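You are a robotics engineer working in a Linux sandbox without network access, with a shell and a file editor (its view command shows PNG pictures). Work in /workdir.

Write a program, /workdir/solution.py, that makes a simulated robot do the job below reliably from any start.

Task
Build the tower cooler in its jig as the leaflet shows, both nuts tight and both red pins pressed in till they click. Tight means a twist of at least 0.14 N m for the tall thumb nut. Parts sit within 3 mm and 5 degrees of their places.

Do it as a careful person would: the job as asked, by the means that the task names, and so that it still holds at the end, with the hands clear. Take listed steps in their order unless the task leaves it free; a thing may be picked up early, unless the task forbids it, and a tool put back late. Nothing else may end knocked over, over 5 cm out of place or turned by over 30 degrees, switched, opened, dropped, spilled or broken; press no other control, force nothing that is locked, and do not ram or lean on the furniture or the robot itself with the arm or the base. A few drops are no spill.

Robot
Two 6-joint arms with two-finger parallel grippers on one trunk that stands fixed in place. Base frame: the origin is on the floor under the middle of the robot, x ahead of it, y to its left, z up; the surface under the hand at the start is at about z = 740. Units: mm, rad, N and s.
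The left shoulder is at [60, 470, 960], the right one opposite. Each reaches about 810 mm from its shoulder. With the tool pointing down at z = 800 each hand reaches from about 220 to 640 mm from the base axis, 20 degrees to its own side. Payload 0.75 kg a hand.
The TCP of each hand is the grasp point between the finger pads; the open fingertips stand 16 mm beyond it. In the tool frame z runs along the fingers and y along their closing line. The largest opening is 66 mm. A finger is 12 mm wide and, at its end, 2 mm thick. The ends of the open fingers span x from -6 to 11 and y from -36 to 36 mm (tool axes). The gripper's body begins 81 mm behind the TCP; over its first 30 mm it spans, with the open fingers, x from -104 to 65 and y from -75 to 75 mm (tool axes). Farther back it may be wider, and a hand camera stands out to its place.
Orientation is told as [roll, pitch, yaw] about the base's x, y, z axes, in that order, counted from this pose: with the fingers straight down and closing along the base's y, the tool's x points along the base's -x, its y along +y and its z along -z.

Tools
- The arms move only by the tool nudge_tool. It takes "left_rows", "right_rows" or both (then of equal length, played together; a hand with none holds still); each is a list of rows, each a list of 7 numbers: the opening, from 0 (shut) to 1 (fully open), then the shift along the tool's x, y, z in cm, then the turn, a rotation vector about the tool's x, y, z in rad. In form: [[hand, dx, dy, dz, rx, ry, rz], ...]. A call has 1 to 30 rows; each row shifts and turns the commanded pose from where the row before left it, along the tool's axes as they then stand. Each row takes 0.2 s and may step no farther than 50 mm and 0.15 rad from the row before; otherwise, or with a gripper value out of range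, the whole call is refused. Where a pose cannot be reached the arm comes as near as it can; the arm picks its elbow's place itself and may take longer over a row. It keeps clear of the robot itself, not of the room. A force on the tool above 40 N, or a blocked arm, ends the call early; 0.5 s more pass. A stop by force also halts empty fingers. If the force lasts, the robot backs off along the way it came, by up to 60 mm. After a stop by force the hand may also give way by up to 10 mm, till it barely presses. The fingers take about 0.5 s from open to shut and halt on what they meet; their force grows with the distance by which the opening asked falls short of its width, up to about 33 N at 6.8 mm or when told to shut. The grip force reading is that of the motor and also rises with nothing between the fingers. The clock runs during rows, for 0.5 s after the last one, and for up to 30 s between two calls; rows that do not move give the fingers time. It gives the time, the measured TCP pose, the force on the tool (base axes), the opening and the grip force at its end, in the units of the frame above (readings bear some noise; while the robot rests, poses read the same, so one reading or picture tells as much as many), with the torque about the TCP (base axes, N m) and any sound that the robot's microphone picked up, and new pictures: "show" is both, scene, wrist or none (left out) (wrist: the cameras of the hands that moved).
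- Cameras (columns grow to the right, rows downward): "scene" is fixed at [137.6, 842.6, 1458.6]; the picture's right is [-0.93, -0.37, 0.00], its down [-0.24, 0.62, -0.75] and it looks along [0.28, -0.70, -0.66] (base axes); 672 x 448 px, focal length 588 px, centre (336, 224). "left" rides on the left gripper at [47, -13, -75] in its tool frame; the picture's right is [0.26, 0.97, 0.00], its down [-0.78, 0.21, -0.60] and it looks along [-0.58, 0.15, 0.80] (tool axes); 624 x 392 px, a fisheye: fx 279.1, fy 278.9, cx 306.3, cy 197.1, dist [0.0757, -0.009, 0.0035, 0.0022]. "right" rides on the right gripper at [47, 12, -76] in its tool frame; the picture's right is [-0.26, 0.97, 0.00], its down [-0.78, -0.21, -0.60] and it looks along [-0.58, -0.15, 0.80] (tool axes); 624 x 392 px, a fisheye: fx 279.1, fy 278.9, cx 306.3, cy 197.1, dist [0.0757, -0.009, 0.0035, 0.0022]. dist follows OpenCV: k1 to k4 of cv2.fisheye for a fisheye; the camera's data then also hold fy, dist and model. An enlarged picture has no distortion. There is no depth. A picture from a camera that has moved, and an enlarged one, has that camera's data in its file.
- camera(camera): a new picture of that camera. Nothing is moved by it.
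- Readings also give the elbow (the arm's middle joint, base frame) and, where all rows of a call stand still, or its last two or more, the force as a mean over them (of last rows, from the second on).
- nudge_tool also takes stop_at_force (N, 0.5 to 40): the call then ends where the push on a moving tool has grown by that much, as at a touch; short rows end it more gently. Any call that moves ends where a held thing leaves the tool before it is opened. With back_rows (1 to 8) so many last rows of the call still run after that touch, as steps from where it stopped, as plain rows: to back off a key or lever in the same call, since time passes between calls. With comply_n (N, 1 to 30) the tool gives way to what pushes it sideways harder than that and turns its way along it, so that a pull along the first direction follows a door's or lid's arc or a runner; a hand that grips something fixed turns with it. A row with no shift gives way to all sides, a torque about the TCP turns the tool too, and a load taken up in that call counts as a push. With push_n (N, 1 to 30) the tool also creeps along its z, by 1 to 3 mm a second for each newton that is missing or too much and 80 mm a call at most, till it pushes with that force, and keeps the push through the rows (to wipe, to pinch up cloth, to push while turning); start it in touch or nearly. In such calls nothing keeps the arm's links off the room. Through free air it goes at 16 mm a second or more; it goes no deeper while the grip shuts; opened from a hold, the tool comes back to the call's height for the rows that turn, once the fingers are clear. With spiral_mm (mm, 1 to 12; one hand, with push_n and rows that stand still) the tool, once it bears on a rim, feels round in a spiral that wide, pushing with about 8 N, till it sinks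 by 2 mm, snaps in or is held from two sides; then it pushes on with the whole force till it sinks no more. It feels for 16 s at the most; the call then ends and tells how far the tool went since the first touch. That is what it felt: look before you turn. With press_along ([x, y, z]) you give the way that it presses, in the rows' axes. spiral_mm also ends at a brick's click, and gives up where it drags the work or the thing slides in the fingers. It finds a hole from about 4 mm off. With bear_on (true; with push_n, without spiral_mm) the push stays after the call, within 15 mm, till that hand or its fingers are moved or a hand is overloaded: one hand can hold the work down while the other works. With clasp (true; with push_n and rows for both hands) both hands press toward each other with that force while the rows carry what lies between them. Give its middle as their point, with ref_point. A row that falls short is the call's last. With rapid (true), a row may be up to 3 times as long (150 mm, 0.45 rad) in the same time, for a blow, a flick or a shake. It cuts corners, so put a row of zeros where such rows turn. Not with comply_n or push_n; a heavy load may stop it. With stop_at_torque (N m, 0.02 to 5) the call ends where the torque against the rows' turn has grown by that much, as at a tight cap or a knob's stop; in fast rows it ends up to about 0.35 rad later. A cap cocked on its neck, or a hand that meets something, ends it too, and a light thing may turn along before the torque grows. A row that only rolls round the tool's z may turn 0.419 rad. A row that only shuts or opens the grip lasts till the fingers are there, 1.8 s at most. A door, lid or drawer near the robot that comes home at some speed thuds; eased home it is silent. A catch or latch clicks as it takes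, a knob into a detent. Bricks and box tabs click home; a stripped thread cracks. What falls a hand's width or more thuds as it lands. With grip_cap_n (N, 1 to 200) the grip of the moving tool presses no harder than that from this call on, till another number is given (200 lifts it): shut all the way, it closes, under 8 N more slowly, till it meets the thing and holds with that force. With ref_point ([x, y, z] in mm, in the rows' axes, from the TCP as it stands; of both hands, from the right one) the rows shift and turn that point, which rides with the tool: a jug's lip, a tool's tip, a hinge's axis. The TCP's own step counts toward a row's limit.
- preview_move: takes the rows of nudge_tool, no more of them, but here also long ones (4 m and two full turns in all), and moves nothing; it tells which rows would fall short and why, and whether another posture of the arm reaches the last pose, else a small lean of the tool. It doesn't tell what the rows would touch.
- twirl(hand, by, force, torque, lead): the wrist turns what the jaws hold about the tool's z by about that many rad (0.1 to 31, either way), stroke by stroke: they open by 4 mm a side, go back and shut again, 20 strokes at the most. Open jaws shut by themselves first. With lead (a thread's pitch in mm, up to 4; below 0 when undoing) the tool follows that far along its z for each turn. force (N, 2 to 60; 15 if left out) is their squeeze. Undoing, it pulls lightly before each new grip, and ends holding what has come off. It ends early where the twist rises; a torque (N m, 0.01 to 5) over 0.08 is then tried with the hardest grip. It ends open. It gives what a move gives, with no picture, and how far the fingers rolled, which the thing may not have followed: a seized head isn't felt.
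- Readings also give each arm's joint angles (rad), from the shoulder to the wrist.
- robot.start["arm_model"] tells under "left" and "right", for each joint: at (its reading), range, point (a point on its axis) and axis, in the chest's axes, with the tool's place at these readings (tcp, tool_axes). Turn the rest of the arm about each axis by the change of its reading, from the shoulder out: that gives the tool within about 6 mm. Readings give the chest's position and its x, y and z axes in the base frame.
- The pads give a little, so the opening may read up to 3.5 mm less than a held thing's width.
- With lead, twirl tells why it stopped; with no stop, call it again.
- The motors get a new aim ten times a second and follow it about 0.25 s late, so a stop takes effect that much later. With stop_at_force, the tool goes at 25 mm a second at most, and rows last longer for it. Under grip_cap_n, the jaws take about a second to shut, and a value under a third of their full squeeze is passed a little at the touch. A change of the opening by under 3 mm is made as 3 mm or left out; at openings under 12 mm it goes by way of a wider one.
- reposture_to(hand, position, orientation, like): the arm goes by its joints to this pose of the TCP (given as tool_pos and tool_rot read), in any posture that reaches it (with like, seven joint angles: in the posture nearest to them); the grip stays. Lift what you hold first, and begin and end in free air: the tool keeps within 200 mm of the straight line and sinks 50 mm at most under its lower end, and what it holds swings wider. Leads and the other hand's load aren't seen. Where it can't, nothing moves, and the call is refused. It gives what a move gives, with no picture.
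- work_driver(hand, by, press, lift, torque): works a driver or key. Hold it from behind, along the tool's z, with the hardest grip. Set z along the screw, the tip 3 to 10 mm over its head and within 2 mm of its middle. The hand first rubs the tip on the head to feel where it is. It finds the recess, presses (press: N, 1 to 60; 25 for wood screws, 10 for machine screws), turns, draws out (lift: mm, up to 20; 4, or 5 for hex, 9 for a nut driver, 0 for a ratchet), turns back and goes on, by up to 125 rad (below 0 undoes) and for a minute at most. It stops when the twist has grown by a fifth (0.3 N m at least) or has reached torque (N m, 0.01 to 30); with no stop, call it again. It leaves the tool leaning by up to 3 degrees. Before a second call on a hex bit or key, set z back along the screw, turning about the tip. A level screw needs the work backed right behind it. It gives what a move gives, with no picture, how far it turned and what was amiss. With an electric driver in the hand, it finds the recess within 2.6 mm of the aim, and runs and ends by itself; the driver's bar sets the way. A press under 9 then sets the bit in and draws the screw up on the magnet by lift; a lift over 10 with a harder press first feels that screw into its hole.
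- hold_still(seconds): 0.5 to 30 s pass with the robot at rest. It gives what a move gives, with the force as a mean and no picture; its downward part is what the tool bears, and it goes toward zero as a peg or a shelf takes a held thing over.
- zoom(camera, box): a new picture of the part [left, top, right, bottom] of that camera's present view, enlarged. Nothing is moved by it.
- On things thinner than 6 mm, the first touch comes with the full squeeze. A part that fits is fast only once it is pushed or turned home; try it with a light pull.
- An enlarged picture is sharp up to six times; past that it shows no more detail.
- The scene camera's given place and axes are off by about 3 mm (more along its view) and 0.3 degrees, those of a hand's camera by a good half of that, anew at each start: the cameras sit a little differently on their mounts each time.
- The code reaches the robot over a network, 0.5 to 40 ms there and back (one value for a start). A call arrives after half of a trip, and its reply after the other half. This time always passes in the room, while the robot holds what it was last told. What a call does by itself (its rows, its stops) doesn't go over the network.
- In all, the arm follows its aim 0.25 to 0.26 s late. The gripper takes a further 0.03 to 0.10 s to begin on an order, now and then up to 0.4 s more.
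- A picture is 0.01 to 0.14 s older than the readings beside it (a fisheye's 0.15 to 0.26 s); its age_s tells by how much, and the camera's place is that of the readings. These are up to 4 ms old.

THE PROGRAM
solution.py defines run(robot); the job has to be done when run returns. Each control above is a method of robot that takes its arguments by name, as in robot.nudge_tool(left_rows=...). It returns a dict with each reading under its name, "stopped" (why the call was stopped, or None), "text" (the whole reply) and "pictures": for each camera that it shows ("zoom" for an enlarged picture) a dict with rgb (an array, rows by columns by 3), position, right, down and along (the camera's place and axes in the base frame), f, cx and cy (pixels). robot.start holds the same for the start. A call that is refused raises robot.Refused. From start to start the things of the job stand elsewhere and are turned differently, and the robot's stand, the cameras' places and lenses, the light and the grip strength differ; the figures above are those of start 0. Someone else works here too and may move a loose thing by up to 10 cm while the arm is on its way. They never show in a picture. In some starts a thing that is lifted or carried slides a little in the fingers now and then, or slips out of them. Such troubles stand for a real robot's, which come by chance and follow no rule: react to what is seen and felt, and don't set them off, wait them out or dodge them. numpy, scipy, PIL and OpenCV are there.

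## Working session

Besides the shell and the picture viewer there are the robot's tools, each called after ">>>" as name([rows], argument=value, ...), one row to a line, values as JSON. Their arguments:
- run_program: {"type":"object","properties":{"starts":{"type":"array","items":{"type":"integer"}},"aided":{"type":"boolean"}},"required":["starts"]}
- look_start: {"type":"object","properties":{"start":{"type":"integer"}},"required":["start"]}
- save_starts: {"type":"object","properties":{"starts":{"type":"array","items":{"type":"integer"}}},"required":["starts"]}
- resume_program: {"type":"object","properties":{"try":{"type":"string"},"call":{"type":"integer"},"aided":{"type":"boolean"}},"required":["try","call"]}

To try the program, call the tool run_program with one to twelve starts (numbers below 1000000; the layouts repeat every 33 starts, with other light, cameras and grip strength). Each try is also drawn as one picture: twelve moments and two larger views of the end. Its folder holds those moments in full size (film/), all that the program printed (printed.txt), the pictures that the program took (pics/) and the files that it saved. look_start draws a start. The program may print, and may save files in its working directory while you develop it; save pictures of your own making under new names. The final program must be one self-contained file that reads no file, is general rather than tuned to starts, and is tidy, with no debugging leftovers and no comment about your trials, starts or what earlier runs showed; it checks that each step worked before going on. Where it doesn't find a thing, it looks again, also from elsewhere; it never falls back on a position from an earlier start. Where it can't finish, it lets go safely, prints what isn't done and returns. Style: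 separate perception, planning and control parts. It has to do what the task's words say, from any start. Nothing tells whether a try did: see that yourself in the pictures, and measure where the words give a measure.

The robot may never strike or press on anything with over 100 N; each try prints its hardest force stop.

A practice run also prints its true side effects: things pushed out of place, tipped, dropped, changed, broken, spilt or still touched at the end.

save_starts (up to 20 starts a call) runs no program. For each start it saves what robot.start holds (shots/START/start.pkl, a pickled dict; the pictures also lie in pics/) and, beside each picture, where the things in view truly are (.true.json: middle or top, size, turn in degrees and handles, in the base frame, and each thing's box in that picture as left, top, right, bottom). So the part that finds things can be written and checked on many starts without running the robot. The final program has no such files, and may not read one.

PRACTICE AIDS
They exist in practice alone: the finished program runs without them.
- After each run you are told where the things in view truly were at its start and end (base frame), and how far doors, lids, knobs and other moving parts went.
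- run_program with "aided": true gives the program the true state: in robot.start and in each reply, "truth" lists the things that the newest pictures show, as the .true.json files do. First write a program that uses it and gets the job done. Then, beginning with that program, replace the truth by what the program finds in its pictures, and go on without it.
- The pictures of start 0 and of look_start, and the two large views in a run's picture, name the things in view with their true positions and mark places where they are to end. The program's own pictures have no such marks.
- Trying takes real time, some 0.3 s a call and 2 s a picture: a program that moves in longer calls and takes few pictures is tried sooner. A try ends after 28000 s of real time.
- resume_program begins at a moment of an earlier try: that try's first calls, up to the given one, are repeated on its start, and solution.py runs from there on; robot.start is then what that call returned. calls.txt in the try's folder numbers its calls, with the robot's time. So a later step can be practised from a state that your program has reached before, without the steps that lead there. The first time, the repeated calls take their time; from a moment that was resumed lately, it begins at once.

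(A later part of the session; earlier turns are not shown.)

```bash
cd /workdir; wc -l src/*.py; ls dev; cat src/e_xx_fallen.py
```

```text
   236 src/a_geometry.py
   244 src/b_parts.py
    76 src/c_kinematics.py
   172 src/d_edges.py
   230 src/e_world.py
   349 src/e_x_find.py
   157 src/e_xx_fallen.py
   101 src/e_y_tower.py
   394 src/f_plan.py
   201 src/g_arm.py
   158 src/h_scout.py
   268 src/i_handle.py
   110 src/j_fasten.py
   139 src/k_job.py
  2835 total
build.py
d1.py
d2.py
d2m.py
ed.py
fit_al.pkl
fit_base.pkl
fit_block.pkl
fit_bridge.pkl
fit_cover.pkl
fit_cu.pkl
fit_fan.pkl
fit_jig.pkl
fit_nut.pkl
fit_rack.pkl
fitpin.py
ins.py
ins2.py
k1.py
k2.py
k3.py
k4.py
k5.py
kin0.py
kinfit.py
lg
lib.py
m2.py
meas.py
mont.py
names.py
old_i_job.txt
ortho.py
ovm.py
p1.py
p2.py
p3.py
p4.py
p5.py
r8.py
shapefit.py
shapes0.py
slips.py
stitch.py
t1.py
t10.py
t11.py
t12.py
t13.py
t14.py
t15.py
t2.py
t3.py
t4.py
t5.py
t6.py
t7.py
t8.py
t9.py
vw.py
wp.py
wr
x_body.py
x_dbg.py
x_drop.py
x_drop1.py
x_fric.py
x_id.py
x_nut.py
x_nut2.py
x_pin.py
x_run1.py
x_survey.py
x_tq.py


# =====================================================================================
# Perception: finding a part that has fallen, whichever way it lies
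# =====================================================================================

def sides_of(kind, apart=rad(10)):
    """Directions in the kind's axes, about so far apart, from which it does not look the same."""
    z, turn = np.linspace(0.999, -0.05 if kind in PACKS else -0.999, 2000), 2.39996 * np.arange(2000)
    sides, taken = [], np.zeros((0, 3))
    for way in np.c_[np.sqrt(1 - z * z) * np.cos(turn), np.sqrt(1 - z * z) * np.sin(turn), z]:
        if (taken @ way).max(initial=-1) < np.cos(0.9 * apart):
            sides.append(way)
            taken = np.r_[taken, kind.twins[:, :3, :3] @ way]
    return sides


class Clues:
    """The edges and patches in a view that the known things do not explain."""

    def __init__(self, world, view):
        self.finder, self.view, self.at = Finder(world, view), view, view.at
        self.things = [(thing.shape, inv(view.at) @ thing.where(), -1.0) for thing in world.things if not isinstance(thing.parent, Hand)]
        old = np.zeros((View.BINS, *(view.size[::-1] // 2)), np.uint8)
        for shape, T, _ in self.things:
            _, uv, normals = edge_samples(view, shape, T, world.in_front(view, shape, T), 3000, 2.0)
            old[self.cells(uv, normals)] = 1
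        self.old = np.array([swell(layer, 1) for layer in old | np.roll(old, 1, 0) | np.roll(old, -1, 0)])

    @staticmethod
    def cells(uv, normals):
        return bins_of(normals), (uv[:, 1] / 2).astype(int), (uv[:, 0] / 2).astype(int)

    def maps(self, kind, scale):
        """The coarse edge maps without the known edges, and as a last layer where the kind may be."""
        edges = self.view.edge_maps(scale)

        def coarse(image):
            return cv2.resize(image.astype(np.float32), edges.shape[:0:-1], interpolation=cv2.INTER_AREA)

        new = [np.minimum(layer, layer * (1 - 0.8 * coarse(swell(old, scale // 4)))) for layer, old in zip(edges, self.old)]
        return np.array(new + [0.25 * coarse(np.where(self.finder.colours.bare, -1, self.finder.unexplained(kind)))])

    def guesses(self, kind, spot, heights, reach):
        """The best poses, in the base frame, of the kind with its middle near the spot at one of these heights."""
        view, shape, found = self.view, kind.shape, []
        ray = carry(inv(self.at), spot)
        pixels = view.f / ray[2]
        scale = int(np.clip(shape.radius * pixels / 18, 2, 6))
        slider, toward = Slider(self.maps(kind, scale), scale, reach * pixels), np.c_[(*across(unit(-ray)), unit(-ray))]
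        rolls = toward @ ROLLS[::2, :3, :3] @ toward.T
        middles = ray * ((self.at[2, 3] - np.array(heights)) / (self.at[2, 3] - spot[2]))[:, None]
        body = np.array([hull.mean(0) for hull in shape.hulls] + list(shape.cloud[::len(shape.cloud) // 24]))
        for side in sides_of(kind):
            R = toward @ np.c_[(*across(side), side)].T
            T = pose(R, ray - R @ shape.middle)
            points, uv, normals = edge_samples(Lens(view), shape, T, count=90)
            extent = len(np.unique((view.pixels(carry(T, shape.cloud)) / pixels / 12).round() @ (1, 1000))) ** 0.3
            points, angles = (np.r_[points, body] - shape.middle) @ R.T, np.arctan2(*normals.T[::-1])
            for index, roll in enumerate(rolls):
                turned = angles - rad(10) * index
                layers = np.r_[bins_of(np.c_[np.cos(turned), np.sin(turned)]), np.full(len(body), View.BINS)]
                for middle in middles:
                    slide, score = slider.best(view.pixels(points @ roll.T + middle), layers)
                    found.append((score * extent, roll @ R, middle, slide))
        found.sort(key=lambda guess: -guess[0])
        poses = []
        for _, R, middle, slide in found[:1500]:
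            moved = view.on_level(view.pixels(middle) + slide, carry(self.at, middle)[2])
            R = rot_vec(np.cross(unit(middle), unit(carry(inv(self.at), moved)))) @ R
            W = pose(self.at[:3, :3] @ R, moved) @ shift(*-shape.middle)
            if len(poses) < 30 and not any(alike(kind, W, other, 12, rad(18)) for other in poses):
                poses.append(W)
        return poses

    def judge(self, kind, W):
        """How much of the part's outline the view shows at W, and how well; known edges count for little."""
        view, colours, T = self.view, self.finder.colours, inv(self.at) @ W
        whole = len(edge_samples(Lens(view), kind.shape, T, count=3000)[0])
        _, uv, normals = edge_samples(view, kind.shape, T, self.things, 3000)
        inside = silhouette(view, kind.shape, T) > self.finder.fingers
        if len(uv) < 20 or not inside.any():
            return 0.0, 0.0
        place, strength = edge_peaks(view, uv, normals, 4)
        weight = 1 - 0.8 * self.old[self.cells(uv, normals)]
        match = np.average((strength * np.exp(-0.5 * (place / 1.2) ** 2)).max(1), weights=weight)
        filled = min(1.0, (1 - colours.bare[inside].mean()) / 0.7) ** 2
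        return weight.sum() / whole, match * filled * (1.0 if colours.suit(kind, inside) else 0.6)


class Lens:
    """A view's camera alone, with no rim to its picture and nothing in its way."""

    def __init__(self, view):
        self.pixels, self.screens = view.pixels, []

    def inside(self, uv):
        return np.ones(len(uv), bool)


def alike(kind, A, B, shift_mm, turn):
    """Whether two poses of the kind are about the same."""
    near = norm(carry(A, kind.shape.middle) - carry(B, kind.shape.middle)) < shift_mm
    return near and np.einsum("ijk,jk->i", (A @ kind.twins)[:, :3, :3], B[:3, :3]).max() > 1 + 2 * np.cos(turn)


def about_middle(shape, shift_mm, turn_deg):
    """The covariance of a shape that may shift, and turn about its middle."""
    axes = adjoint(shift(*shape.middle))
    return axes @ spread(shift_mm, turn_deg) @ axes.T


def laid_flat(kind, W):
    """The pose W brought down on the table in the nearest of the kind's rests."""
    rest = max((rest @ twin for rest in kind.rests for twin in kind.twins), key=lambda rest: rest[2, :3] @ W[2, :3])
    tipped, middle = W[:3, :3] @ rest[2, :3], kind.shape.middle
    R = rot_vec(unit(np.cross(tipped, UP)) * np.arccos(np.clip(tipped[2], -1, 1))) @ W[:3, :3]
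    return pose(R, (*carry(W, middle)[:2], TABLE + carry(rest, middle)[2])) @ shift(*-middle)


def fit_in_views(clues, kind, W, flat):
    """Fit the kind in one view after the other, each time within what the views before have left open."""
    poses, doubt = {}, on_table(laid_flat(kind, W), 5, 6) if flat else about_middle(kind.shape, 6, 8)
    for clue in clues + clues[:1]:
        W, play = laid_flat(kind, W) if flat else W, about_middle(kind.shape, 1.2, 0.3 if flat else 0.7)
        fit = seek(clue.view, kind.shape, inv(clue.at) @ W, doubt + play, clue.things, most=40 if poses else 10)
        W = poses[clue] = clue.at @ fit.T
        doubt = doubt if flat else np.linalg.inv(np.linalg.inv(doubt + play) + fit.info)
    return poses


def find_fallen(world, clues, kind, spot, reach):
    """The best match for the kind near the spot, flat on the table or leaning on other things: its merit, pose and doubt."""
    room, shape = Room(world), kind.shape

    def weighed(order, W, flat):
        poses = fit_in_views(order, kind, W, flat)
        shown, match = np.transpose([clue.judge(kind, poses[clue]) for clue in clues])
        fitted = poses[clues[shown.argmax()]]
        W = laid_flat(kind, fitted) if flat else fitted
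        apart, below = room.distance(shape, W, 12, 20), carry(W, shape.corners)[:, 2].min() - TABLE
        adrift = max(min(apart, below) - 3, -2 * apart - 4, -below - 3, abs(fitted[2] @ (*shape.middle, 1) - W[2] @ (*shape.middle, 1)) - 2, 0)
        merit = np.average(np.sqrt(match), weights=shown + 1e-6) ** 2 * min(shown.mean() / 0.7, 1) ** 0.5 * np.exp(-(adrift / 6) ** 2)
        if flat:
            return merit, W, on_table(W, 3, 3), order
        return merit * (0.97 if apart < 5 else 0.8), W, about_middle(shape, 2.5, 3), order

    near = np.concatenate([cloud[np.linalg.norm(cloud[:, :2] - spot[:2], axis=1) < reach] for cloud in room.clouds] + [[TABLE * UP]])
    found = []
    for order in (clues[first:] + clues[:first] for first in range(len(clues))):
        view, at = order[0].view, order[0].at
        for W in order[0].guesses(kind, spot, np.arange(TABLE + 12, near[:, 2].max() + 35, 22), reach):
            found.append(weighed(order, at @ fit_edges(view, shape, inv(at) @ W, about_middle(shape, 6, 8), reach=12).T, False))
    found.sort(key=lambda entry: -entry[0])
    found += [weighed(order, W, True) for _, W, _, order in found[:10]]
    found.sort(key=lambda entry: -entry[0])
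    return found
```

```bash
cd /workdir; cat src/h_scout.py src/k_job.py
```

```text
# =====================================================================================
# Control: looking round the table
# =====================================================================================

class Stuck(Exception):
    """The job cannot be finished."""


class Scout:
    """Moves the cameras about, to calibrate them on the jig and to find what is missing."""

    def __init__(self, world, arms):
        self.world, self.arms, self.table, self.charted = world, arms, TableMap(), False
        self.riddles, self.first_looks = [], {hand: [] for hand in world.hands}

    def room(self, apart=()):
        """Until the table is charted, all that may stand on it is kept clear of."""
        return Room(self.world, apart, TABLE if self.charted else TABLE + 125)

    def park(self, arm):
        side = arm.chain.side
        if not arm.parked:
            arm.opening = FULL_OPENING if arm.hand.width > 40 else arm.opening
            arm.travel(self.room(), arm.chain.joints(pose(rot_z(-side) @ POINTING_DOWN, (260, -470 * side, 1030))), 0)
            arm.parked = True

    def arm_of(self, hand):
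        return self.arms[self.world.hands.index(hand)]

    def call(self, hand):
        """The hand's arm, with the other one out of its way."""
        for arm in self.arms:
            if arm.hand is not hand:
                self.park(arm)
        return self.arm_of(hand)

    def visit(self, hand, point, distance, radius, unlike=(), dislike=steepness):
        """A view of the point from about that far, or None if the hand cannot get one."""
        q = viewpoint(self.room(), hand, point, distance, unlike, dislike)
        if q is None:
            return None
        arm = self.call(hand)
        arm.opening = FULL_OPENING
        arm.travel(self.room(), q)
        return arm.look(point, radius)

    def find_jig(self, hand):
        """Get the jig into a view of this hand, whose errors are not known yet."""
        world, side, earlier = self.world, -hand.chain.side, self.first_looks[hand]
        for x, y in ((450, 0), (420, 60 * side), (480, 200 * side), (400, -120 * side), (500, 0)):
            point = world.all(JIG)[0].middle() if world.all(JIG) else np.array([x, y, TABLE])
            view = self.visit(hand, point, 340 if world.all(JIG) else 430, 170 if world.all(JIG) else 270, earlier)
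            if view:
                earlier.append(hand.where())
                finder = Finder(world, view)
                if world.all(JIG) and finder.rejoin(world.all(JIG)[0]):
                    return earlier[-1:]
                if not world.all(JIG):
                    add_missing(world, [finder], [JIG])
                    if world.all(JIG):
                        return earlier[-1:]
        raise Mishap("the jig was not found")

    def calibrate(self, hand):
        """Look at the jig from several sides, which shows the errors of the joints and of the camera's mount."""
        earlier, good = self.find_jig(hand), 0
        jig = self.world.all(JIG)[0]
        for _ in range(7):
            view = self.visit(hand, jig.middle(), 280, 120, earlier)
            if view and good < 3:
                earlier.append(hand.where())
                good += self.world.observe(view, jig, 0.55).score >= 0.55 or Finder(self.world, view).rejoin(jig)
                debug_view(self.world, view, "calibrate")
            if good == 3:
                return
        self.world.distrust(hand)
        if len(self.world.things) == 1 and hand is self.world.hands[0]:
            self.world.forget(jig)
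        raise Mishap(f"the {hand.name} camera could not be calibrated")

    def stations(self, hand):
        """Points on the table from which a hand's half of it is seen."""
        middle, side = self.world.all(JIG)[0].T[:3, 3], -hand.chain.side
        return [middle + (x, side * y, 0) for x, y in ((-110, 130), (130, 130), (130, 400), (-110, 400))]

    def survey(self):
        world, finders = self.world, []
        for arm in self.arms:
            arm.reposture(arm.hand.reading)
        for hand in world.hands:
            self.calibrate(hand)
            views = [self.visit(hand, point, 390, 240) for point in self.stations(hand)]
            finders += [Finder(world, view) for view in views if view]
        self.chart(finders)
        for finder in finders: debug_view(world, finder.view, "survey")
        for kind in (LEAFLET, RACK, BLOCK, *PARTS):
            if not self.seek(kind, kind.count, thorough=kind not in (LEAFLET, BLOCK)) and kind is RACK:
                raise Stuck("the pipe rack was not found")
        self.charted = True

    def chart(self, finders):
        """Enter in the world what these views show; once work has begun, a part may also have fallen over."""
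        world = self.world
        for finder in finders:
            world.aim_view(finder.view)
            self.table.add(finder)
        foot = None if world.all(LEAFLET) else self.table.leaflet()
        if foot is not None:
            world.put(Thing(LEAFLET, foot), foot, on_table(foot, 4, 1))
        add_missing(world, finders, [RACK])
        add_pipes_in_rack(world, finders)
        add_missing(world, finders, [BLOCK, *(kind for kind in PARTS if self.charted or kind is not PIPE)], self.charted)
        sort_plates(world, finders)
        self.riddles = [finder.view.on_level(uv.mean(0), TABLE + 8) for finder in finders
                        for uv, area in finder.blobs(finder.unexplained()) if area > 150]

    def scan(self, view):
        """Check the loose things that the view shows, drop those that are gone, and add the missing."""
        world, finder = self.world, Finder(self.world, view)
        for thing in [thing for thing in world.things if thing.parent is None and thing.kind in (BLOCK, *PARTS)]:
            if finder.bareness(thing.shape, thing.T, thing) is not None:
                world.loosen(thing, on_table(thing.T, 2, 2, 0))
                fit = world.observe(view, thing, 0.45)
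                if fit.score < 0.45 and (finder.bareness(thing.shape, thing.T, thing) or 0) > 0.45:
                    debug("gone", thing.kind, thing.T[:3, 3])
                    world.forget(thing)
        self.chart([finder])
        debug_view(world, view, "scan")

    def nearest_hand(self, point):
        return min(self.world.hands, key=lambda hand: norm(hand.chain.shoulder - point))

    def seek(self, kind, count, near=None, thorough=True):
        """Look till that many things of the kind are known, near a point first, then everywhere; gives whether they are."""
        world, riddles = self.world, []
        for point in self.riddles:
            if self.table.carries(point) and all(norm(point - other) > 90 for other in riddles):
                riddles.append(point)
        everywhere = [(point, 380, 235) for hand in world.hands for point in self.stations(hand)]
        spots = [(near, 300, 185)] * 2 if near is not None else [(point, 300, 150) for point in riddles[:6]]
        earlier = {}
        for point, distance, radius in spots + (everywhere * 2 if thorough else everywhere[1::4]):
            if len(world.all(kind)) >= count:
                break
            hand, before = self.nearest_hand(point), earlier.setdefault(tuple(point), [])
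            view = self.visit(hand, point, distance, radius, before or [hand.where()])
            if view:
                before.append(hand.where())
                self.scan(view)
        return len(world.all(kind)) >= count

    def find_again(self, thing):
        """Drop what is known of the thing, and look for it from its last place on."""
        if thing in self.world.things:
            self.world.forget(thing)
        self.seek(thing.kind, len(self.world.all(thing.kind)) + 1, thing.middle() * (1, 1, 0) + TABLE * UP)


# =====================================================================================
# The job, step by step
# =====================================================================================

class Job:
    def __init__(self, robot):
        self.robot, self.world, self.to_do, self.done = robot, World(robot.start), leaflet_steps(), []
        self.arms = [Arm(robot, self.world, hand) for hand in self.world.hands]
        self.scout = Scout(self.world, self.arms)
        self.planner = Planner(self.world, self.scout.table)
        self.tower = self.handler = self.seat = self.trouble = None

    def persist(self, action, *args, tries=8):
        """Do the action; after a mishap, find out how things stand and do it again."""
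        self.trouble = None
        for _ in range(tries):
            try:
                if self.trouble:
                    self.recover()
                return action(*args)
            except (Mishap, self.robot.Refused) as trouble:
                print(f"{trouble}; trying again")
                debug("TROUBLE", repr(trouble))
                self.trouble = trouble
        raise Stuck(str(self.trouble))

    def recover(self):
        """Free the hands, and find what has gone astray."""
        astray = [self.trouble.thing] if isinstance(self.trouble, Misplaced) else []
        for arm in self.arms:
            if arm.parked or self.handler is None:
                continue
            load = arm.hand.load
            arm.reposture(arm.hand.reading)
            if load and not arm.holds():
                astray += self.account_for(load)
            self.handler.rise_clear(arm)
            if arm.hand.load:
                self.handler.lay_down(arm, load, self.planner.resting_poses(Room(self.world), load, load.middle()))
        for thing in astray:
            self.scout.find_again(thing)

    def account_for(self, thing):
        """A part that has slipped is looked for in its seat if it was over it; else it is astray."""
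        seat, T = self.seat or self.to_do[0], inv(self.tower.jig.T) @ thing.where()
        target = min(seat.T @ seat.kind.twins, key=lambda twin: norm(gap(twin, T)[3:]))
        if thing.kind is seat.kind and norm((T - target)[:2, 3]) < 4:
            self.tower.enter(seat, thing, target)
            return []
        self.world.forget(thing)
        return [thing]

    def loose(self, kind):
        """The parts of the kind that are still to be built in; one that is stuck in the jig comes first."""
        things = [thing for thing in self.world.all(kind) if thing not in self.tower.parts.values()]
        return [thing for thing in things if thing.parent is self.tower.jig] or things

    def make_way(self):
        """Move the parts that the growing tower would shut in to where they can be reached."""
        for index, seat in enumerate(self.to_do):
            if self.to_do[index - 1].kind is not seat.kind:
                for thing in self.loose(seat.kind):
                    move = self.planner.rescue(thing, seat, self.to_do[:index])
                    if move:
                        debug("RESCUE", thing.kind, thing.middle(), move.hand.name, move.target[:3, 3])
                        arm = self.scout.call(move.hand)
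                        self.handler.pick(arm, thing, move.grip)
                        self.handler.lay_down(arm, thing, [move.target])

    def fetch(self, seat):
        """Get a part for the seat into a grip in which it can be seated."""
        for _ in range(8):
            if not self.scout.seek(seat.kind, sum(other.kind is seat.kind for other in self.tower.parts) + 1):
                raise Stuck(f"no {seat.kind} was found")
            thing, move, direct = self.planner.choose(self.loose(seat.kind), seat)
            if move is None:
                self.handler.drag(thing)
                continue
            debug("MOVE", thing.kind, thing.middle(), move.hand.name, "direct" if direct else "relay", round(move.cost, 1), "lean", np.degrees(lean_of(thing.where() @ move.grip.T)).round(), np.degrees(lean_of(move.grip.T)).round())
            arm = self.scout.call(move.hand)
            self.handler.pick(arm, thing, move.grip)
            if direct:
                return arm, thing
            self.handler.lay_down(arm, thing, [move.target])
        raise Stuck(f"the {seat.kind} could not be brought within reach")

    def fit_part(self, seat):
        """Seat the part unless it is there, check it, and fasten it if it is a nut or a pin."""
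        handler, tower, self.seat = self.handler, self.tower, seat
        if seat not in tower.parts:
            handler.seat_part(*self.fetch(seat), seat)
        sits = handler.inspect(seat, seat.travel)
        if not sits and not seat.travel and tower.in_line(seat):
            handler.poke(seat, (4, 7))
            sits = handler.inspect(seat)
        if not sits and not (seat.travel and tower.in_line(seat)):
            tower.parts.pop(seat)
            raise Mishap(f"the {seat.kind} does not sit in its place")
        if seat.travel:
            (screw_down if seat.kind is NUT else press_home)(handler, seat)
        tower.settle(seat)

    def take_step(self, seat):
        """Fit a part, after checking the loose ones that it will shut in, and after a mishap the last one too."""
        if seat not in self.tower.parts:
            for other in self.done:
                if not other.travel and (seat.covers(other) or self.trouble and other is self.done[-1]):
                    self.fit_part(other)
        self.fit_part(seat)

    def prepare(self):
        self.persist(self.scout.survey, tries=4)
        self.tower = Tower(self.world)
        self.handler = Handler(self.scout, self.planner, self.tower)
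        self.persist(self.make_way)

    def build(self):
        self.prepare()
        while self.to_do:
            self.advance()

    def advance(self):
        for arm in self.arms:
            arm.clicks = 0
        self.persist(self.take_step, self.to_do[0])
        self.done.append(self.to_do.pop(0))

    def withdraw(self):
        """Put down what is still held, and take both hands away."""
        for arm in self.arms:
            try:
                if arm.hand.load:
                    self.trouble = None
                    self.recover()
                self.scout.park(arm)
            except (Mishap, Stuck, self.robot.Refused) as trouble:
                print(trouble)
```

```bash
cd /workdir; cat src/e_x_find.py src/e_y_tower.py
```

```text
# =====================================================================================
# Perception: finding things whose place is not known
# =====================================================================================

class Colours:
    """Sorts a view's pixels by comparing them with the blue of the bare table."""

    def __init__(self, view):
        r, g, b = np.moveaxis(np.log(cv2.GaussianBlur(view.rgb.astype(np.float32), (0, 0), 1.1) + 10), 2, 0)
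        blue, green = b - r, g - r
        bluish = (green > 0.25 * blue) & (green < 0.9 * blue + 0.03)
        likely = bluish & (blue > 0.17) & (b > np.log(70))
        hue, light = (np.median(blue[likely]), np.median(b[likely])) if likely.mean() > 0.02 else (0.45, np.log(160))
        self.light = np.maximum(r, b) - light
        self.warmth = -blue
        self.red = (green < -0.45) & (b - g > 0.4 * green)
        self.tab = (blue > hue + 0.4) & (b - g > 0.36) & (self.light > -0.9)
        self.bare = bluish & (blue > 0.36 * hue) & (self.light > -1.25) & ~self.tab
        self.dark = (self.light < -0.3) & ~self.bare
        self.glare = r > np.log(255)
        self.white = 0.03 + 0.35 * (0.5 - hue)
        self.copper, self.black = (self.warmth > self.white + 0.4) & ~self.red, self.dark & (self.light < -0.8)

    def suit(self, kind, at):
        """Whether the pixels have the colours of this kind of thing."""
        red, dark, warm = self.red[at].mean(), self.dark[at].mean(), (self.warmth[at] > self.white + 0.25).mean()
        if kind is PIN:
            return red > 0.35
        if kind is FAN:
            return dark > 0.2 and self.tab[at].mean() > 0.015
        if kind in (RACK, BLOCK):
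            return dark > 0.35 and warm < (0.7 if kind is RACK else 0.4)
        if kind in PLATES:
            return True
        if kind in (BASE, PIPE):
            return warm > 0.1 or self.glare[at].mean() > 0.3
        return red < 0.2 and warm < 0.2 and dark < 0.6


def silhouette(view, shape, T, grow=0, mask=None):
    """The pixels that the shape covers; T is its pose in the camera's axes."""
    mask = np.zeros(view.rgb.shape[:2], np.uint8) if mask is None else mask
    for corners in shape.hulls:
        seen = carry(T, corners)
        if seen[:, 2].max() > 5:
            outline = cv2.convexHull(np.clip(view.pixels(seen), -2e4, 2e4).round().astype(np.int32))
            cv2.fillConvexPoly(mask, outline, 1)
            if grow:
                cv2.polylines(mask, [outline], True, 1, 2 * grow)
    return mask


def swell(mask, pixels):
    return cv2.dilate(mask, cv2.getStructuringElement(cv2.MORPH_ELLIPSE, (2 * pixels + 1,) * 2))


class Finder:
    """Explains what is not bare table in a view by the shapes of the things that are missing."""

    def __init__(self, world, view):
        self.world, self.view, self.colours = world, view, Colours(view)
        self.fingers = np.zeros(view.rgb.shape[:2], np.uint8)
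        for shape, T, _ in view.screens:
            silhouette(view, shape, T, 8, self.fingers)
        bare = cv2.morphologyEx(self.colours.bare.astype(np.uint8) & ~self.fingers, cv2.MORPH_OPEN, np.ones((9, 9)))
        _, labels, stats, _ = cv2.connectedComponentsWithStats(bare)
        self.open_table = bare & (stats[labels, cv2.CC_STAT_AREA] > 4000)
        self.table, self.tried = np.zeros_like(bare), []
        if self.open_table.any():
            cv2.fillConvexPoly(self.table, cv2.convexHull(cv2.findNonZero(self.open_table)), 1)

    def explained(self, apart=None, kinds=FIXTURES + PARTS):
        mask = self.fingers.copy()
        for thing in self.world.things:
            if thing is not apart and thing.kind in kinds and (thing.parent is self.view.hand or not isinstance(thing.parent, Hand)):
                silhouette(self.view, thing.shape, self.world.expect(self.view, thing)[0], 4, mask)
        return mask

    def unexplained(self, kind=None):
        """The pixels that show neither the table nor a known thing, or that have the kind's colour where they should not."""
        colours = self.colours
        found = ~colours.bare & (self.explained() == 0)
        for tint, kinds in ((colours.red, (PIN,)), (colours.copper, (BASE, PIPE, COPPER_PACK)), (colours.black, (FAN, COVER, RACK, BLOCK))):
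            if kind in kinds:
                found |= tint & (self.explained(kinds=(*kinds, LEAFLET)) == 0)
        return found & (self.table > 0)

    def blobs(self, mask):
        """Each patch of the mask: its pixels and its area in square mm."""
        view, rest = self.view, cv2.morphologyEx(mask.astype(np.uint8), cv2.MORPH_OPEN, np.ones((4, 4)))
        count, labels = cv2.connectedComponents(swell(rest, 3))
        found = []
        for label in range(1, count):
            uv = np.argwhere((labels == label) & (rest > 0))[:, ::-1]
            ray = np.r_[(uv.mean(0) - view.centre) / view.f, 1]
            away = norm(view.on_level(uv.mean(0), TABLE + 10) - view.at[:3, 3])
            area = len(uv) * (away / view.f) ** 2 / norm(ray) ** 3
            if area > 60 and away < 800:
                found.append((uv, area))
        return sorted(found, key=lambda blob: -blob[1])

    def judge(self, kind, T, fit, known):
        """How well a fit does by its edges, by what it covers and by what lies around it."""
        view, colours = self.view, self.colours
        inside = silhouette(view, kind.shape, T)
        shown = (inside > 0) & (known == 0)
        if shown.sum() < max(0.5 * inside.sum(), 30) or view.inside(view.pixels(carry(T, kind.shape.cloud))).mean() < 0.8:
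            return 0.0
        around = (swell(inside, 8) > swell(inside, 3)) & (known == 0) & (self.table > 0)
        filled = 1 - colours.bare[shown].mean()
        alone = colours.bare[around].mean() if around.any() else 0.0
        if not colours.suit(kind, shown):
            return 0.0
        return fit.score * min(1.0, filled / 0.7) ** 2 * min(1.0, 0.6 + 0.5 * alone)

    def slid(self, shape, rest, spot, yaw, reach):
        """Slide the shape, turned by yaw, over the table; `reach` counts in the shape's radii."""
        view = self.view
        size = shape.radius * view.f / max(carry(inv(view.at), spot)[2], 50)
        W = pose(rot_z(yaw), spot - rot_z(yaw) @ carry(rest, shape.middle)) @ rest
        _, at, normals = edge_samples(view, shape, inv(view.at) @ W, count=90)
        if len(at) < 12:
            return -1.0, spot, yaw, W
        slide, score = slide_match(view, at, normals, np.clip(reach * size, 6, 140), 2 if size < 45 else 4 if size < 120 else 8)
        moved = view.on_level(view.project(spot) + slide, spot[2])
        return score, moved, yaw, shift(*(moved - spot)) @ W

    def guesses(self, kind, rest, uv):
        """The most promising poses of the kind on the patch."""
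        shape, upright = kind.shape, abs(rest[2, 2]) > 0.99
        turns = 1 if kind.round and upright else 24 // len(kind.twins) if upright else 24
        points = self.view.on_level(uv[::7], TABLE + carry(rest, shape.middle)[2])
        spot = (np.percentile(points, 10, axis=0) + np.percentile(points, 90, axis=0)) / 2
        reach = max(0.45, 0.5 * np.ptp(points, axis=0).max() / shape.radius - 0.5)
        coarse = [self.slid(shape, rest, spot, rad(15) * k, reach) for k in range(turns)]
        fine = [max((self.slid(shape, rest, at, yaw + rad(more), 0.15) for more in (-5, 0, 5)), key=lambda g: g[0])
                for _, at, yaw, _ in sorted(coarse, key=lambda g: -g[0])[:4]]
        fine.sort(key=lambda g: -g[0])
        return [W for score, _, _, W in fine[:3] if score > max(0.75 * fine[0][0], 0)]

    def best_on(self, uv, area, kinds, known, fallen):
        """The best explanation of a patch: its merit, the kind, its guessed pose and the fit."""
        view, best = self.view, (0.0, None, None, None)
        patch = np.zeros(known.shape, bool)
        patch[uv[:, 1], uv[:, 0]] = True
        for kind in kinds:
            if not 0.12 < area / kind.shape.radius ** 2 < 8:
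                continue
            for rest in kind.rests if fallen else kind.rests[:1]:
                for W in self.guesses(kind, rest, uv):
                    T = inv(view.at) @ W
                    doubt = self.world.camera_doubt(view, T) + on_table(W, 4, 8)
                    others = self.world.in_front(view, kind.shape, T)
                    fit, reach = Fit(T), max(6, 0.15 * kind.shape.radius * view.f / T[2, 3])
                    for _ in range(3 if kind is JIG else 1):
                        fit = fit_edges(view, kind.shape, fit.T, doubt, others, reach)
                    merit = self.judge(kind, fit.T, fit, known)
                    covered = silhouette(view, kind.shape, fit.T, 3)[patch].mean()
                    merit *= min(1.0, 0.45 + 0.7 * covered)
                    if merit > best[0]:
                        best = merit, kind, W, fit
        return best

    def search(self, wanted, fallen=False):
        """Go through the patches not yet tried, the largest first, and yield the best match of each."""
        while wanted():
            self.world.aim_view(self.view)
            known = self.explained()
            fresh = [(uv, area) for uv, area in self.blobs(self.unexplained()) if not any(
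                norm(uv.mean(0) - at) < 6 and 0.8 < area / size < 1.25 and set(wanted()) <= kinds
                for at, size, kinds in self.tried)]
            if not fresh:
                return
            uv, area = fresh[0]
            self.tried.append((uv.mean(0), area, set(wanted())))
            merit, kind, W, fit = self.best_on(uv, area, wanted(), known, fallen)
            if kind and merit > 0.15: debug('blob', uv.mean(0).round(), round(area), kind, round(merit, 2), round(fit.score, 2), W[:2, 3].round())
            if merit > (0.55 if kind is JIG else 0.5 if kind in PLATES else 0.33):
                yield merit, kind, W, fit

    def shown(self, shape, W, apart=None):
        """The pixels that the shape would cover and nothing else explains; None if too little of it would show."""
        self.world.aim_view(self.view)
        T = inv(self.view.at) @ W
        seen = carry(T, shape.cloud[::5])
        if seen[:, 2].min() < 30 or self.view.inside(self.view.pixels(seen)).mean() < 0.7:
            return None
        inside = silhouette(self.view, shape, T) > 0
        shown = inside & (self.explained(apart) == 0)
        return shown if shown.sum() > max(0.5 * inside.sum(), 30) else None

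    def bareness(self, shape, W, apart=None):
        """How much of what the shape would cover shows bare table; None if too little of it would show."""
        shown = self.shown(shape, W, apart)
        return None if shown is None else self.colours.bare[shown].mean()

    def note_tint(self, thing):
        shown, colours = self.shown(thing.shape, thing.T, thing), self.colours
        if shown is not None:
            thing.tints.append((np.median(colours.light[shown]), np.percentile(colours.warmth[shown], 70) - colours.white))

    def afresh(self, thing, fallen=False):
        """The first match of the thing's kind as if the thing were not known: its pose on the table and the fit."""
        self.world.things.remove(thing)
        match = next(self.search(lambda: [thing.kind], fallen), None)
        self.world.things.append(thing)
        return match[2:] if match else (None, None)

    def rejoin(self, thing):
        """Find a known thing that a badly known camera shows far from where it is expected."""
        world, view, fit = self.world, self.view, self.afresh(thing)[1]
        if fit:
            expected = world.expect(view, thing)[0]
            start = min((fit.T @ twin for twin in thing.kind.twins), key=lambda T: norm(gap(expected, T)[3:]))
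            world.accept(view, thing, world.match(view, thing, start=start, most=6))
        return fit is not None

    def reconsider(self, thing, known):
        """From afar, small parts look much the same either way round. If this view shows
        the thing lying otherwise than in the known fit, enter that; gives whether it does."""
        W, fit = self.afresh(thing, True)
        debug("second opinion", round(known.score, 2), fit and (round(fit.score, 2), np.degrees(np.arccos(min(fit.T[:3, 2] @ known.T[:3, 2], 1))).round(), round(norm(fit.T[:3, 3] - known.T[:3, 3]))))
        if fit is None or fit.score < known.score + 0.03 or fit.T[:3, 2] @ known.T[:3, 2] > np.cos(rad(25)):
            return False
        self.world.accept(self.view, self.world.put(thing, W, on_table(W, 50, 30)), fit)
        return True


PIPE_IN_SLOT = spread((0.7, 0.4, 0.2), (0.4, 1.2, 1.0))


def add_missing(world, finders, kinds, fallen=False):
    """Add the missing things of these kinds: clear matches at once, then the best of the doubtful ones.

    Every plate is first taken for an aluminium pack."""
    def wanted():
        groups = [PLATES if kind in PLATES else (kind,) for kind in kinds if kind not in (COPPER_PACK, COVER)]
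        return [group[len(group) // 2] for group in groups if sum(kind.count - len(world.all(kind)) for kind in group) > 0]

    def add(finder, kind, W, fit):
        thing = world.put(Thing(kind, W), W, on_table(W, 50, 30))
        world.accept(finder.view, thing, fit)
        if kind is RACK:
            for x in RACK_PLACES:
                world.put(Thing(PIPE, pose()), shift(x, 0, 4), PIPE_IN_SLOT, thing)
        for other in finders:
            if other is not finder and other.bareness(kind.shape, thing.T, thing) is not None:
                world.observe(other.view, thing, 0.5)

    def stands(finder, kind, W):
        if kind not in wanted() or finder.bareness(kind.shape, W) is None:
            return False
        return all((other.bareness(kind.shape, W) or 0) < 0.8 for other in finders)

    doubtful = []
    while True:
        for finder in finders:
            for merit, *match in finder.search(wanted, fallen):
                if merit > 0.6:
                    add(finder, *match)
                else:
                    doubtful.append((merit, finder, *match))
        doubtful.sort(key=lambda entry: entry[0])
        while doubtful and not stands(*doubtful[-1][1:4]):
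            doubtful.pop()
        if not doubtful:
            return
        add(*doubtful.pop()[1:])


def sort_plates(world, finders):
    """Tell the loose plates apart by their colours in all views so far: in a single one, they may glare or be shaded."""
    looks = {COPPER_PACK: (-0.1, 0.4), ALUMINIUM_PACK: (0, -0.05), COVER: (-1, 0)}
    loose = [thing for thing in world.things if thing.kind in PLATES and thing.parent is None]
    kinds = [kind for kind in PLATES for _ in range(kind.count - sum(thing not in loose for thing in world.all(kind)))]
    costs = np.zeros((len(loose), len(kinds)))
    for thing, row in zip(loose, costs):
        for finder in finders:
            finder.note_tint(thing)
        light, warmth = np.transpose(thing.tints or [looks[thing.kind]])
        look = np.array([np.clip(light, -1, 0).mean(), min(warmth.max(), 0.4)])
        row[:] = [norm((look - looks[kind]) * (1, 2.5)) ** 2 for kind in kinds]
    for thing, index in zip(loose, linear_sum_assignment(costs)[1]):
        if thing.kind is not kinds[index]: debug("plate", thing.T[:2, 3].round(), thing.kind, "->", kinds[index], np.round(thing.tints, 1).tolist())
        thing.kind = kinds[index]


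def add_pipes_in_rack(world, finders):
    """Add the missing pipes that a view shows in the rack's free slots."""
    for rack, x, finder in itertools.product(world.all(RACK), RACK_PLACES, finders):
        taken = [pipe.where()[:3, 3] for pipe in world.all(PIPE)]
        if len(taken) < PIPE.count and all(norm(place - carry(rack.T, (x, 0, 4))) > 15 for place in taken):
            pipe = world.put(Thing(PIPE, pose()), shift(x, 0, 4), PIPE_IN_SLOT, rack)
            fit = world.observe(finder.view, pipe, 0.5)
            if fit.score < 0.5 or fit.samples < 100:
                world.forget(pipe)


class TableMap:
    """A chart of where the bare table has been seen, and where something else."""

    CELL, CORNER, SIZE = 5.0, np.array([100.0, -900.0]), (190, 360)

    def __init__(self):
        self.bare, self.seen, self.inland = np.zeros(self.SIZE, bool), np.zeros(self.SIZE, bool), np.zeros(self.SIZE)
        self.points = np.dstack([*(np.indices(self.SIZE) * self.CELL + self.CORNER[:, None, None]), np.full(self.SIZE, TABLE)])

    def add(self, finder):
        view = finder.view
        seen = carry(inv(view.at), self.points)
        uv = view.pixels(seen)
        shown = view.inside(uv) & (seen[..., 2] > 50) & (view.at[2, 3] - TABLE > 0.5 * np.linalg.norm(seen, axis=2))
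        col, row = uv[shown].round().astype(int).T
        self.bare[shown] |= finder.open_table[row, col] > 0
        self.seen[shown] |= finder.fingers[row, col] == 0
        self.find_rim()

    def find_rim(self):
        """Work out for each cell how far it lies inside the table's rim."""
        top = np.zeros(self.SIZE, np.uint8)
        bare = cv2.morphologyEx(self.bare.astype(np.uint8), cv2.MORPH_OPEN, np.ones((7, 7)))
        if bare.any():
            cv2.fillConvexPoly(top, cv2.convexHull(cv2.findNonZero(bare)), 1)
        self.inland = cv2.distanceTransform(top, cv2.DIST_L2, 3) * self.CELL

    def cells(self, points):
        return tuple(np.clip(((points[..., :2] - self.CORNER) / self.CELL).round().astype(int), 0, np.array(self.SIZE) - 1).T)

    def carries(self, points):
        """Whether the points lie well inside the table's rim."""
        return self.inland[self.cells(points)].min() > 14

    def leaflet(self):
        """The pose of a wide board's foot, with bare table before and beside it, or None."""
        chart = (self.bare * 1.0 - (self.seen & ~self.bare)).astype(np.float32)
        x, y = np.indices((61, 121)) * self.CELL - np.array([150.0, 300.0])[:, None, None]
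        best = 0.0, None
        for yaw in rad(np.arange(-30, 31, 1.5)):
            behind, beside = x * np.cos(yaw) + y * np.sin(yaw), np.abs(y * np.cos(yaw) - x * np.sin(yaw))
            board = (behind > 0) & (behind < 50) & (beside < 211)
            mask = (((behind > -30) & (behind < 25) & (beside < 250) & ~board) * 1.0 - board).astype(np.float32)
            score = cv2.filter2D(chart, -1, mask, borderType=cv2.BORDER_CONSTANT) / np.abs(mask).sum()
            cell = np.unravel_index(score.argmax(), self.SIZE)
            if score[cell] > best[0]:
                best = score[cell], pose(rot_z(yaw), self.points[cell])
        debug('leaflet', best[0])
        return best[1] if best[0] > 0.7 else None


# =====================================================================================
# Perception: the tower so far, and the part in the hand
# =====================================================================================

class Tower:
    """The jig and the parts that have been put into it, by their seats."""

    def __init__(self, world):
        self.world, self.jig, self.parts = world, world.all(JIG)[0], {}

    def enter(self, seat, thing, target):
        """Note that the thing has been let go at this twin of the seat's pose."""
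        self.parts[seat], thing.home, thing.thread = thing, seat.home @ inv(seat.T) @ target, None
        self.settle(seat, seat.travel)

    def settle(self, seat, height=0.0):
        """Take the seat's part to be in its place, but for the play that it has there."""
        thing = self.parts[seat]
        play = PIPE_IN_SLOT if thing.kind is PIPE else spread((0.5, 0.5, 0.2), (0.3, 0.3, 0.6))
        self.world.put(thing, shift(z=height) @ thing.home, play, self.jig)

    def see(self, view, apart=None):
        """Fit the jig together with all that is built in it."""
        whole, parts = Shape().add(JIG.shape, pose()), [thing for thing in self.parts.values() if thing is not apart]
        for thing in parts:
            whole.add(thing.shape, thing.T)
        fit = self.world.observe(view, self.jig, 0.3, shape=whole.done(1000), apart=parts)
        debug("jig fit", round(fit.score, 2), fit.samples, self.jig.T[:3, 3])

    def bias(self, view, seat):
        """How far the parts that guide into the seat stand off their places, at its mouth."""
        shifts = []
        for guide in (thing for thing in self.parts.values() if thing.kind is seat.guide):
            self.world.loosen(guide, spread(0.1, (0.1, 0.4, 0.2)) if guide.kind is PIPE else spread((0.3, 0.3, 0), (0, 0, 0.2)))
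            fit = self.world.observe(view, guide, 0.5)
            shifts.append(carry(guide.T @ inv(guide.home), seat.mouth) - seat.mouth)
            debug("  guide", round(fit.score, 2), fit.samples, shifts[-1])
        return np.clip(np.mean(shifts or [np.zeros(3)], axis=0), -1.5, 1.5) * (1, 1, 0)

    def locate(self, view, seat, expected):
        """Fit the seat's part at the expected height over its home, or wherever else it shows better; gives whether it is seen."""
        world, thing = self.world, self.parts[seat]

        def place(height):
            doubt = spread((0.8, 0.8, 1.2), 2.0) if height == expected else spread((1.5, 1.5, 2), 4)
            return world.put(thing, shift(z=height) @ thing.home, doubt, self.jig)

        def merit(height):
            fit = world.match(view, place(height))
            aside = norm(gap(self.jig.T @ thing.home, view.at @ fit.T)[:2])
            return fit.score * (aside < 6) + (height == expected) * (0.2 if thing.kind is PIPE else 0.06)

        self.see(view, thing)
        place(max([expected, *np.arange(0.01, seat.travel + seat.entry + 3, 3)], key=merit))
        fit = world.observe(view, thing, 0.42)
        debug("seated fit", round(fit.score, 2), fit.samples, show(gap(thing.home, thing.T)))
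        debug_view(world, view, "seated")
        return fit.score >= 0.42 and self.height(seat) > -4.5

    def height(self, seat):
        """How high the seat's part is over its home."""
        return gap(self.parts[seat].home, self.parts[seat].T)[2]

    def in_line(self, seat):
        """Whether the seat's part stands upright in its guides, at whatever height."""
        off = gap(self.parts[seat].home, self.parts[seat].T)
        return norm(off[:2]) < 2.8 and norm(off[3:5]) < rad(7)

    def sits(self, seat, height=0.0):
        """Whether the seat's part is at this height over its home."""
        thing = self.parts[seat]
        off = gap(shift(z=height) @ thing.home, thing.T)
        return norm(off[:2]) < 2.5 and -3.5 < off[2] < 2.5 and norm(off[3:]) < rad(4)


def play_in_grip(thing, shift_mm, turn_deg):
    """The covariance of a held part from its play about the pads, told in the tool's axes."""
    axes = adjoint(inv(thing.T) @ shift(z=FINGER_TIP - 5))
    return axes @ spread(np.array(shift_mm), np.array(turn_deg)) @ axes.T


def see_load(world, view, thing):
    """Fit the held part, which may have slid, swung or rolled in the fingers."""
    world.loosen(thing, play_in_grip(thing, (0.7, 0.1, 0.7), (0.4, 1.5, 0.4)))
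    before = thing.T
    changes = [inv(thing.T) @ turn_about((0, 0, FINGER_TIP - 5), (0, swing, roll)) @ thing.T
               for swing in range(-24, 25, 6) for roll in ((0, -6, 6) if thing.kind is PIPE else (0,))]
    fit = world.match_widely(view, thing, play_in_grip(thing, (3, 0.3, 3), (1.5, 9, 4)), changes, 0.7)
    if fit.score > 0.3:
        world.accept(view, thing, fit)
    debug("load fit", round(fit.score, 2), fit.samples, show(gap(inv(before), inv(thing.T))))


def match_lying(world, view, thing):
    """Fit a part on the table, which may have been nudged, and may lie tipped or on the edge of something."""
    world.loosen(thing, on_table(thing.T, 2.5, 6 if thing.kind.round else 2.5, 0))
    middle, axes = thing.shape.middle, adjoint(shift(*thing.shape.middle))
    ways = [rot_z(side)[:, 0] @ thing.T[:3, :3] for side in rad(np.arange(0, 360, 45))]
    return world.match_widely(view, thing, axes @ spread(2, 7) @ axes.T, [turn_about(middle, 10 * way) for way in ways], 0.55)
```

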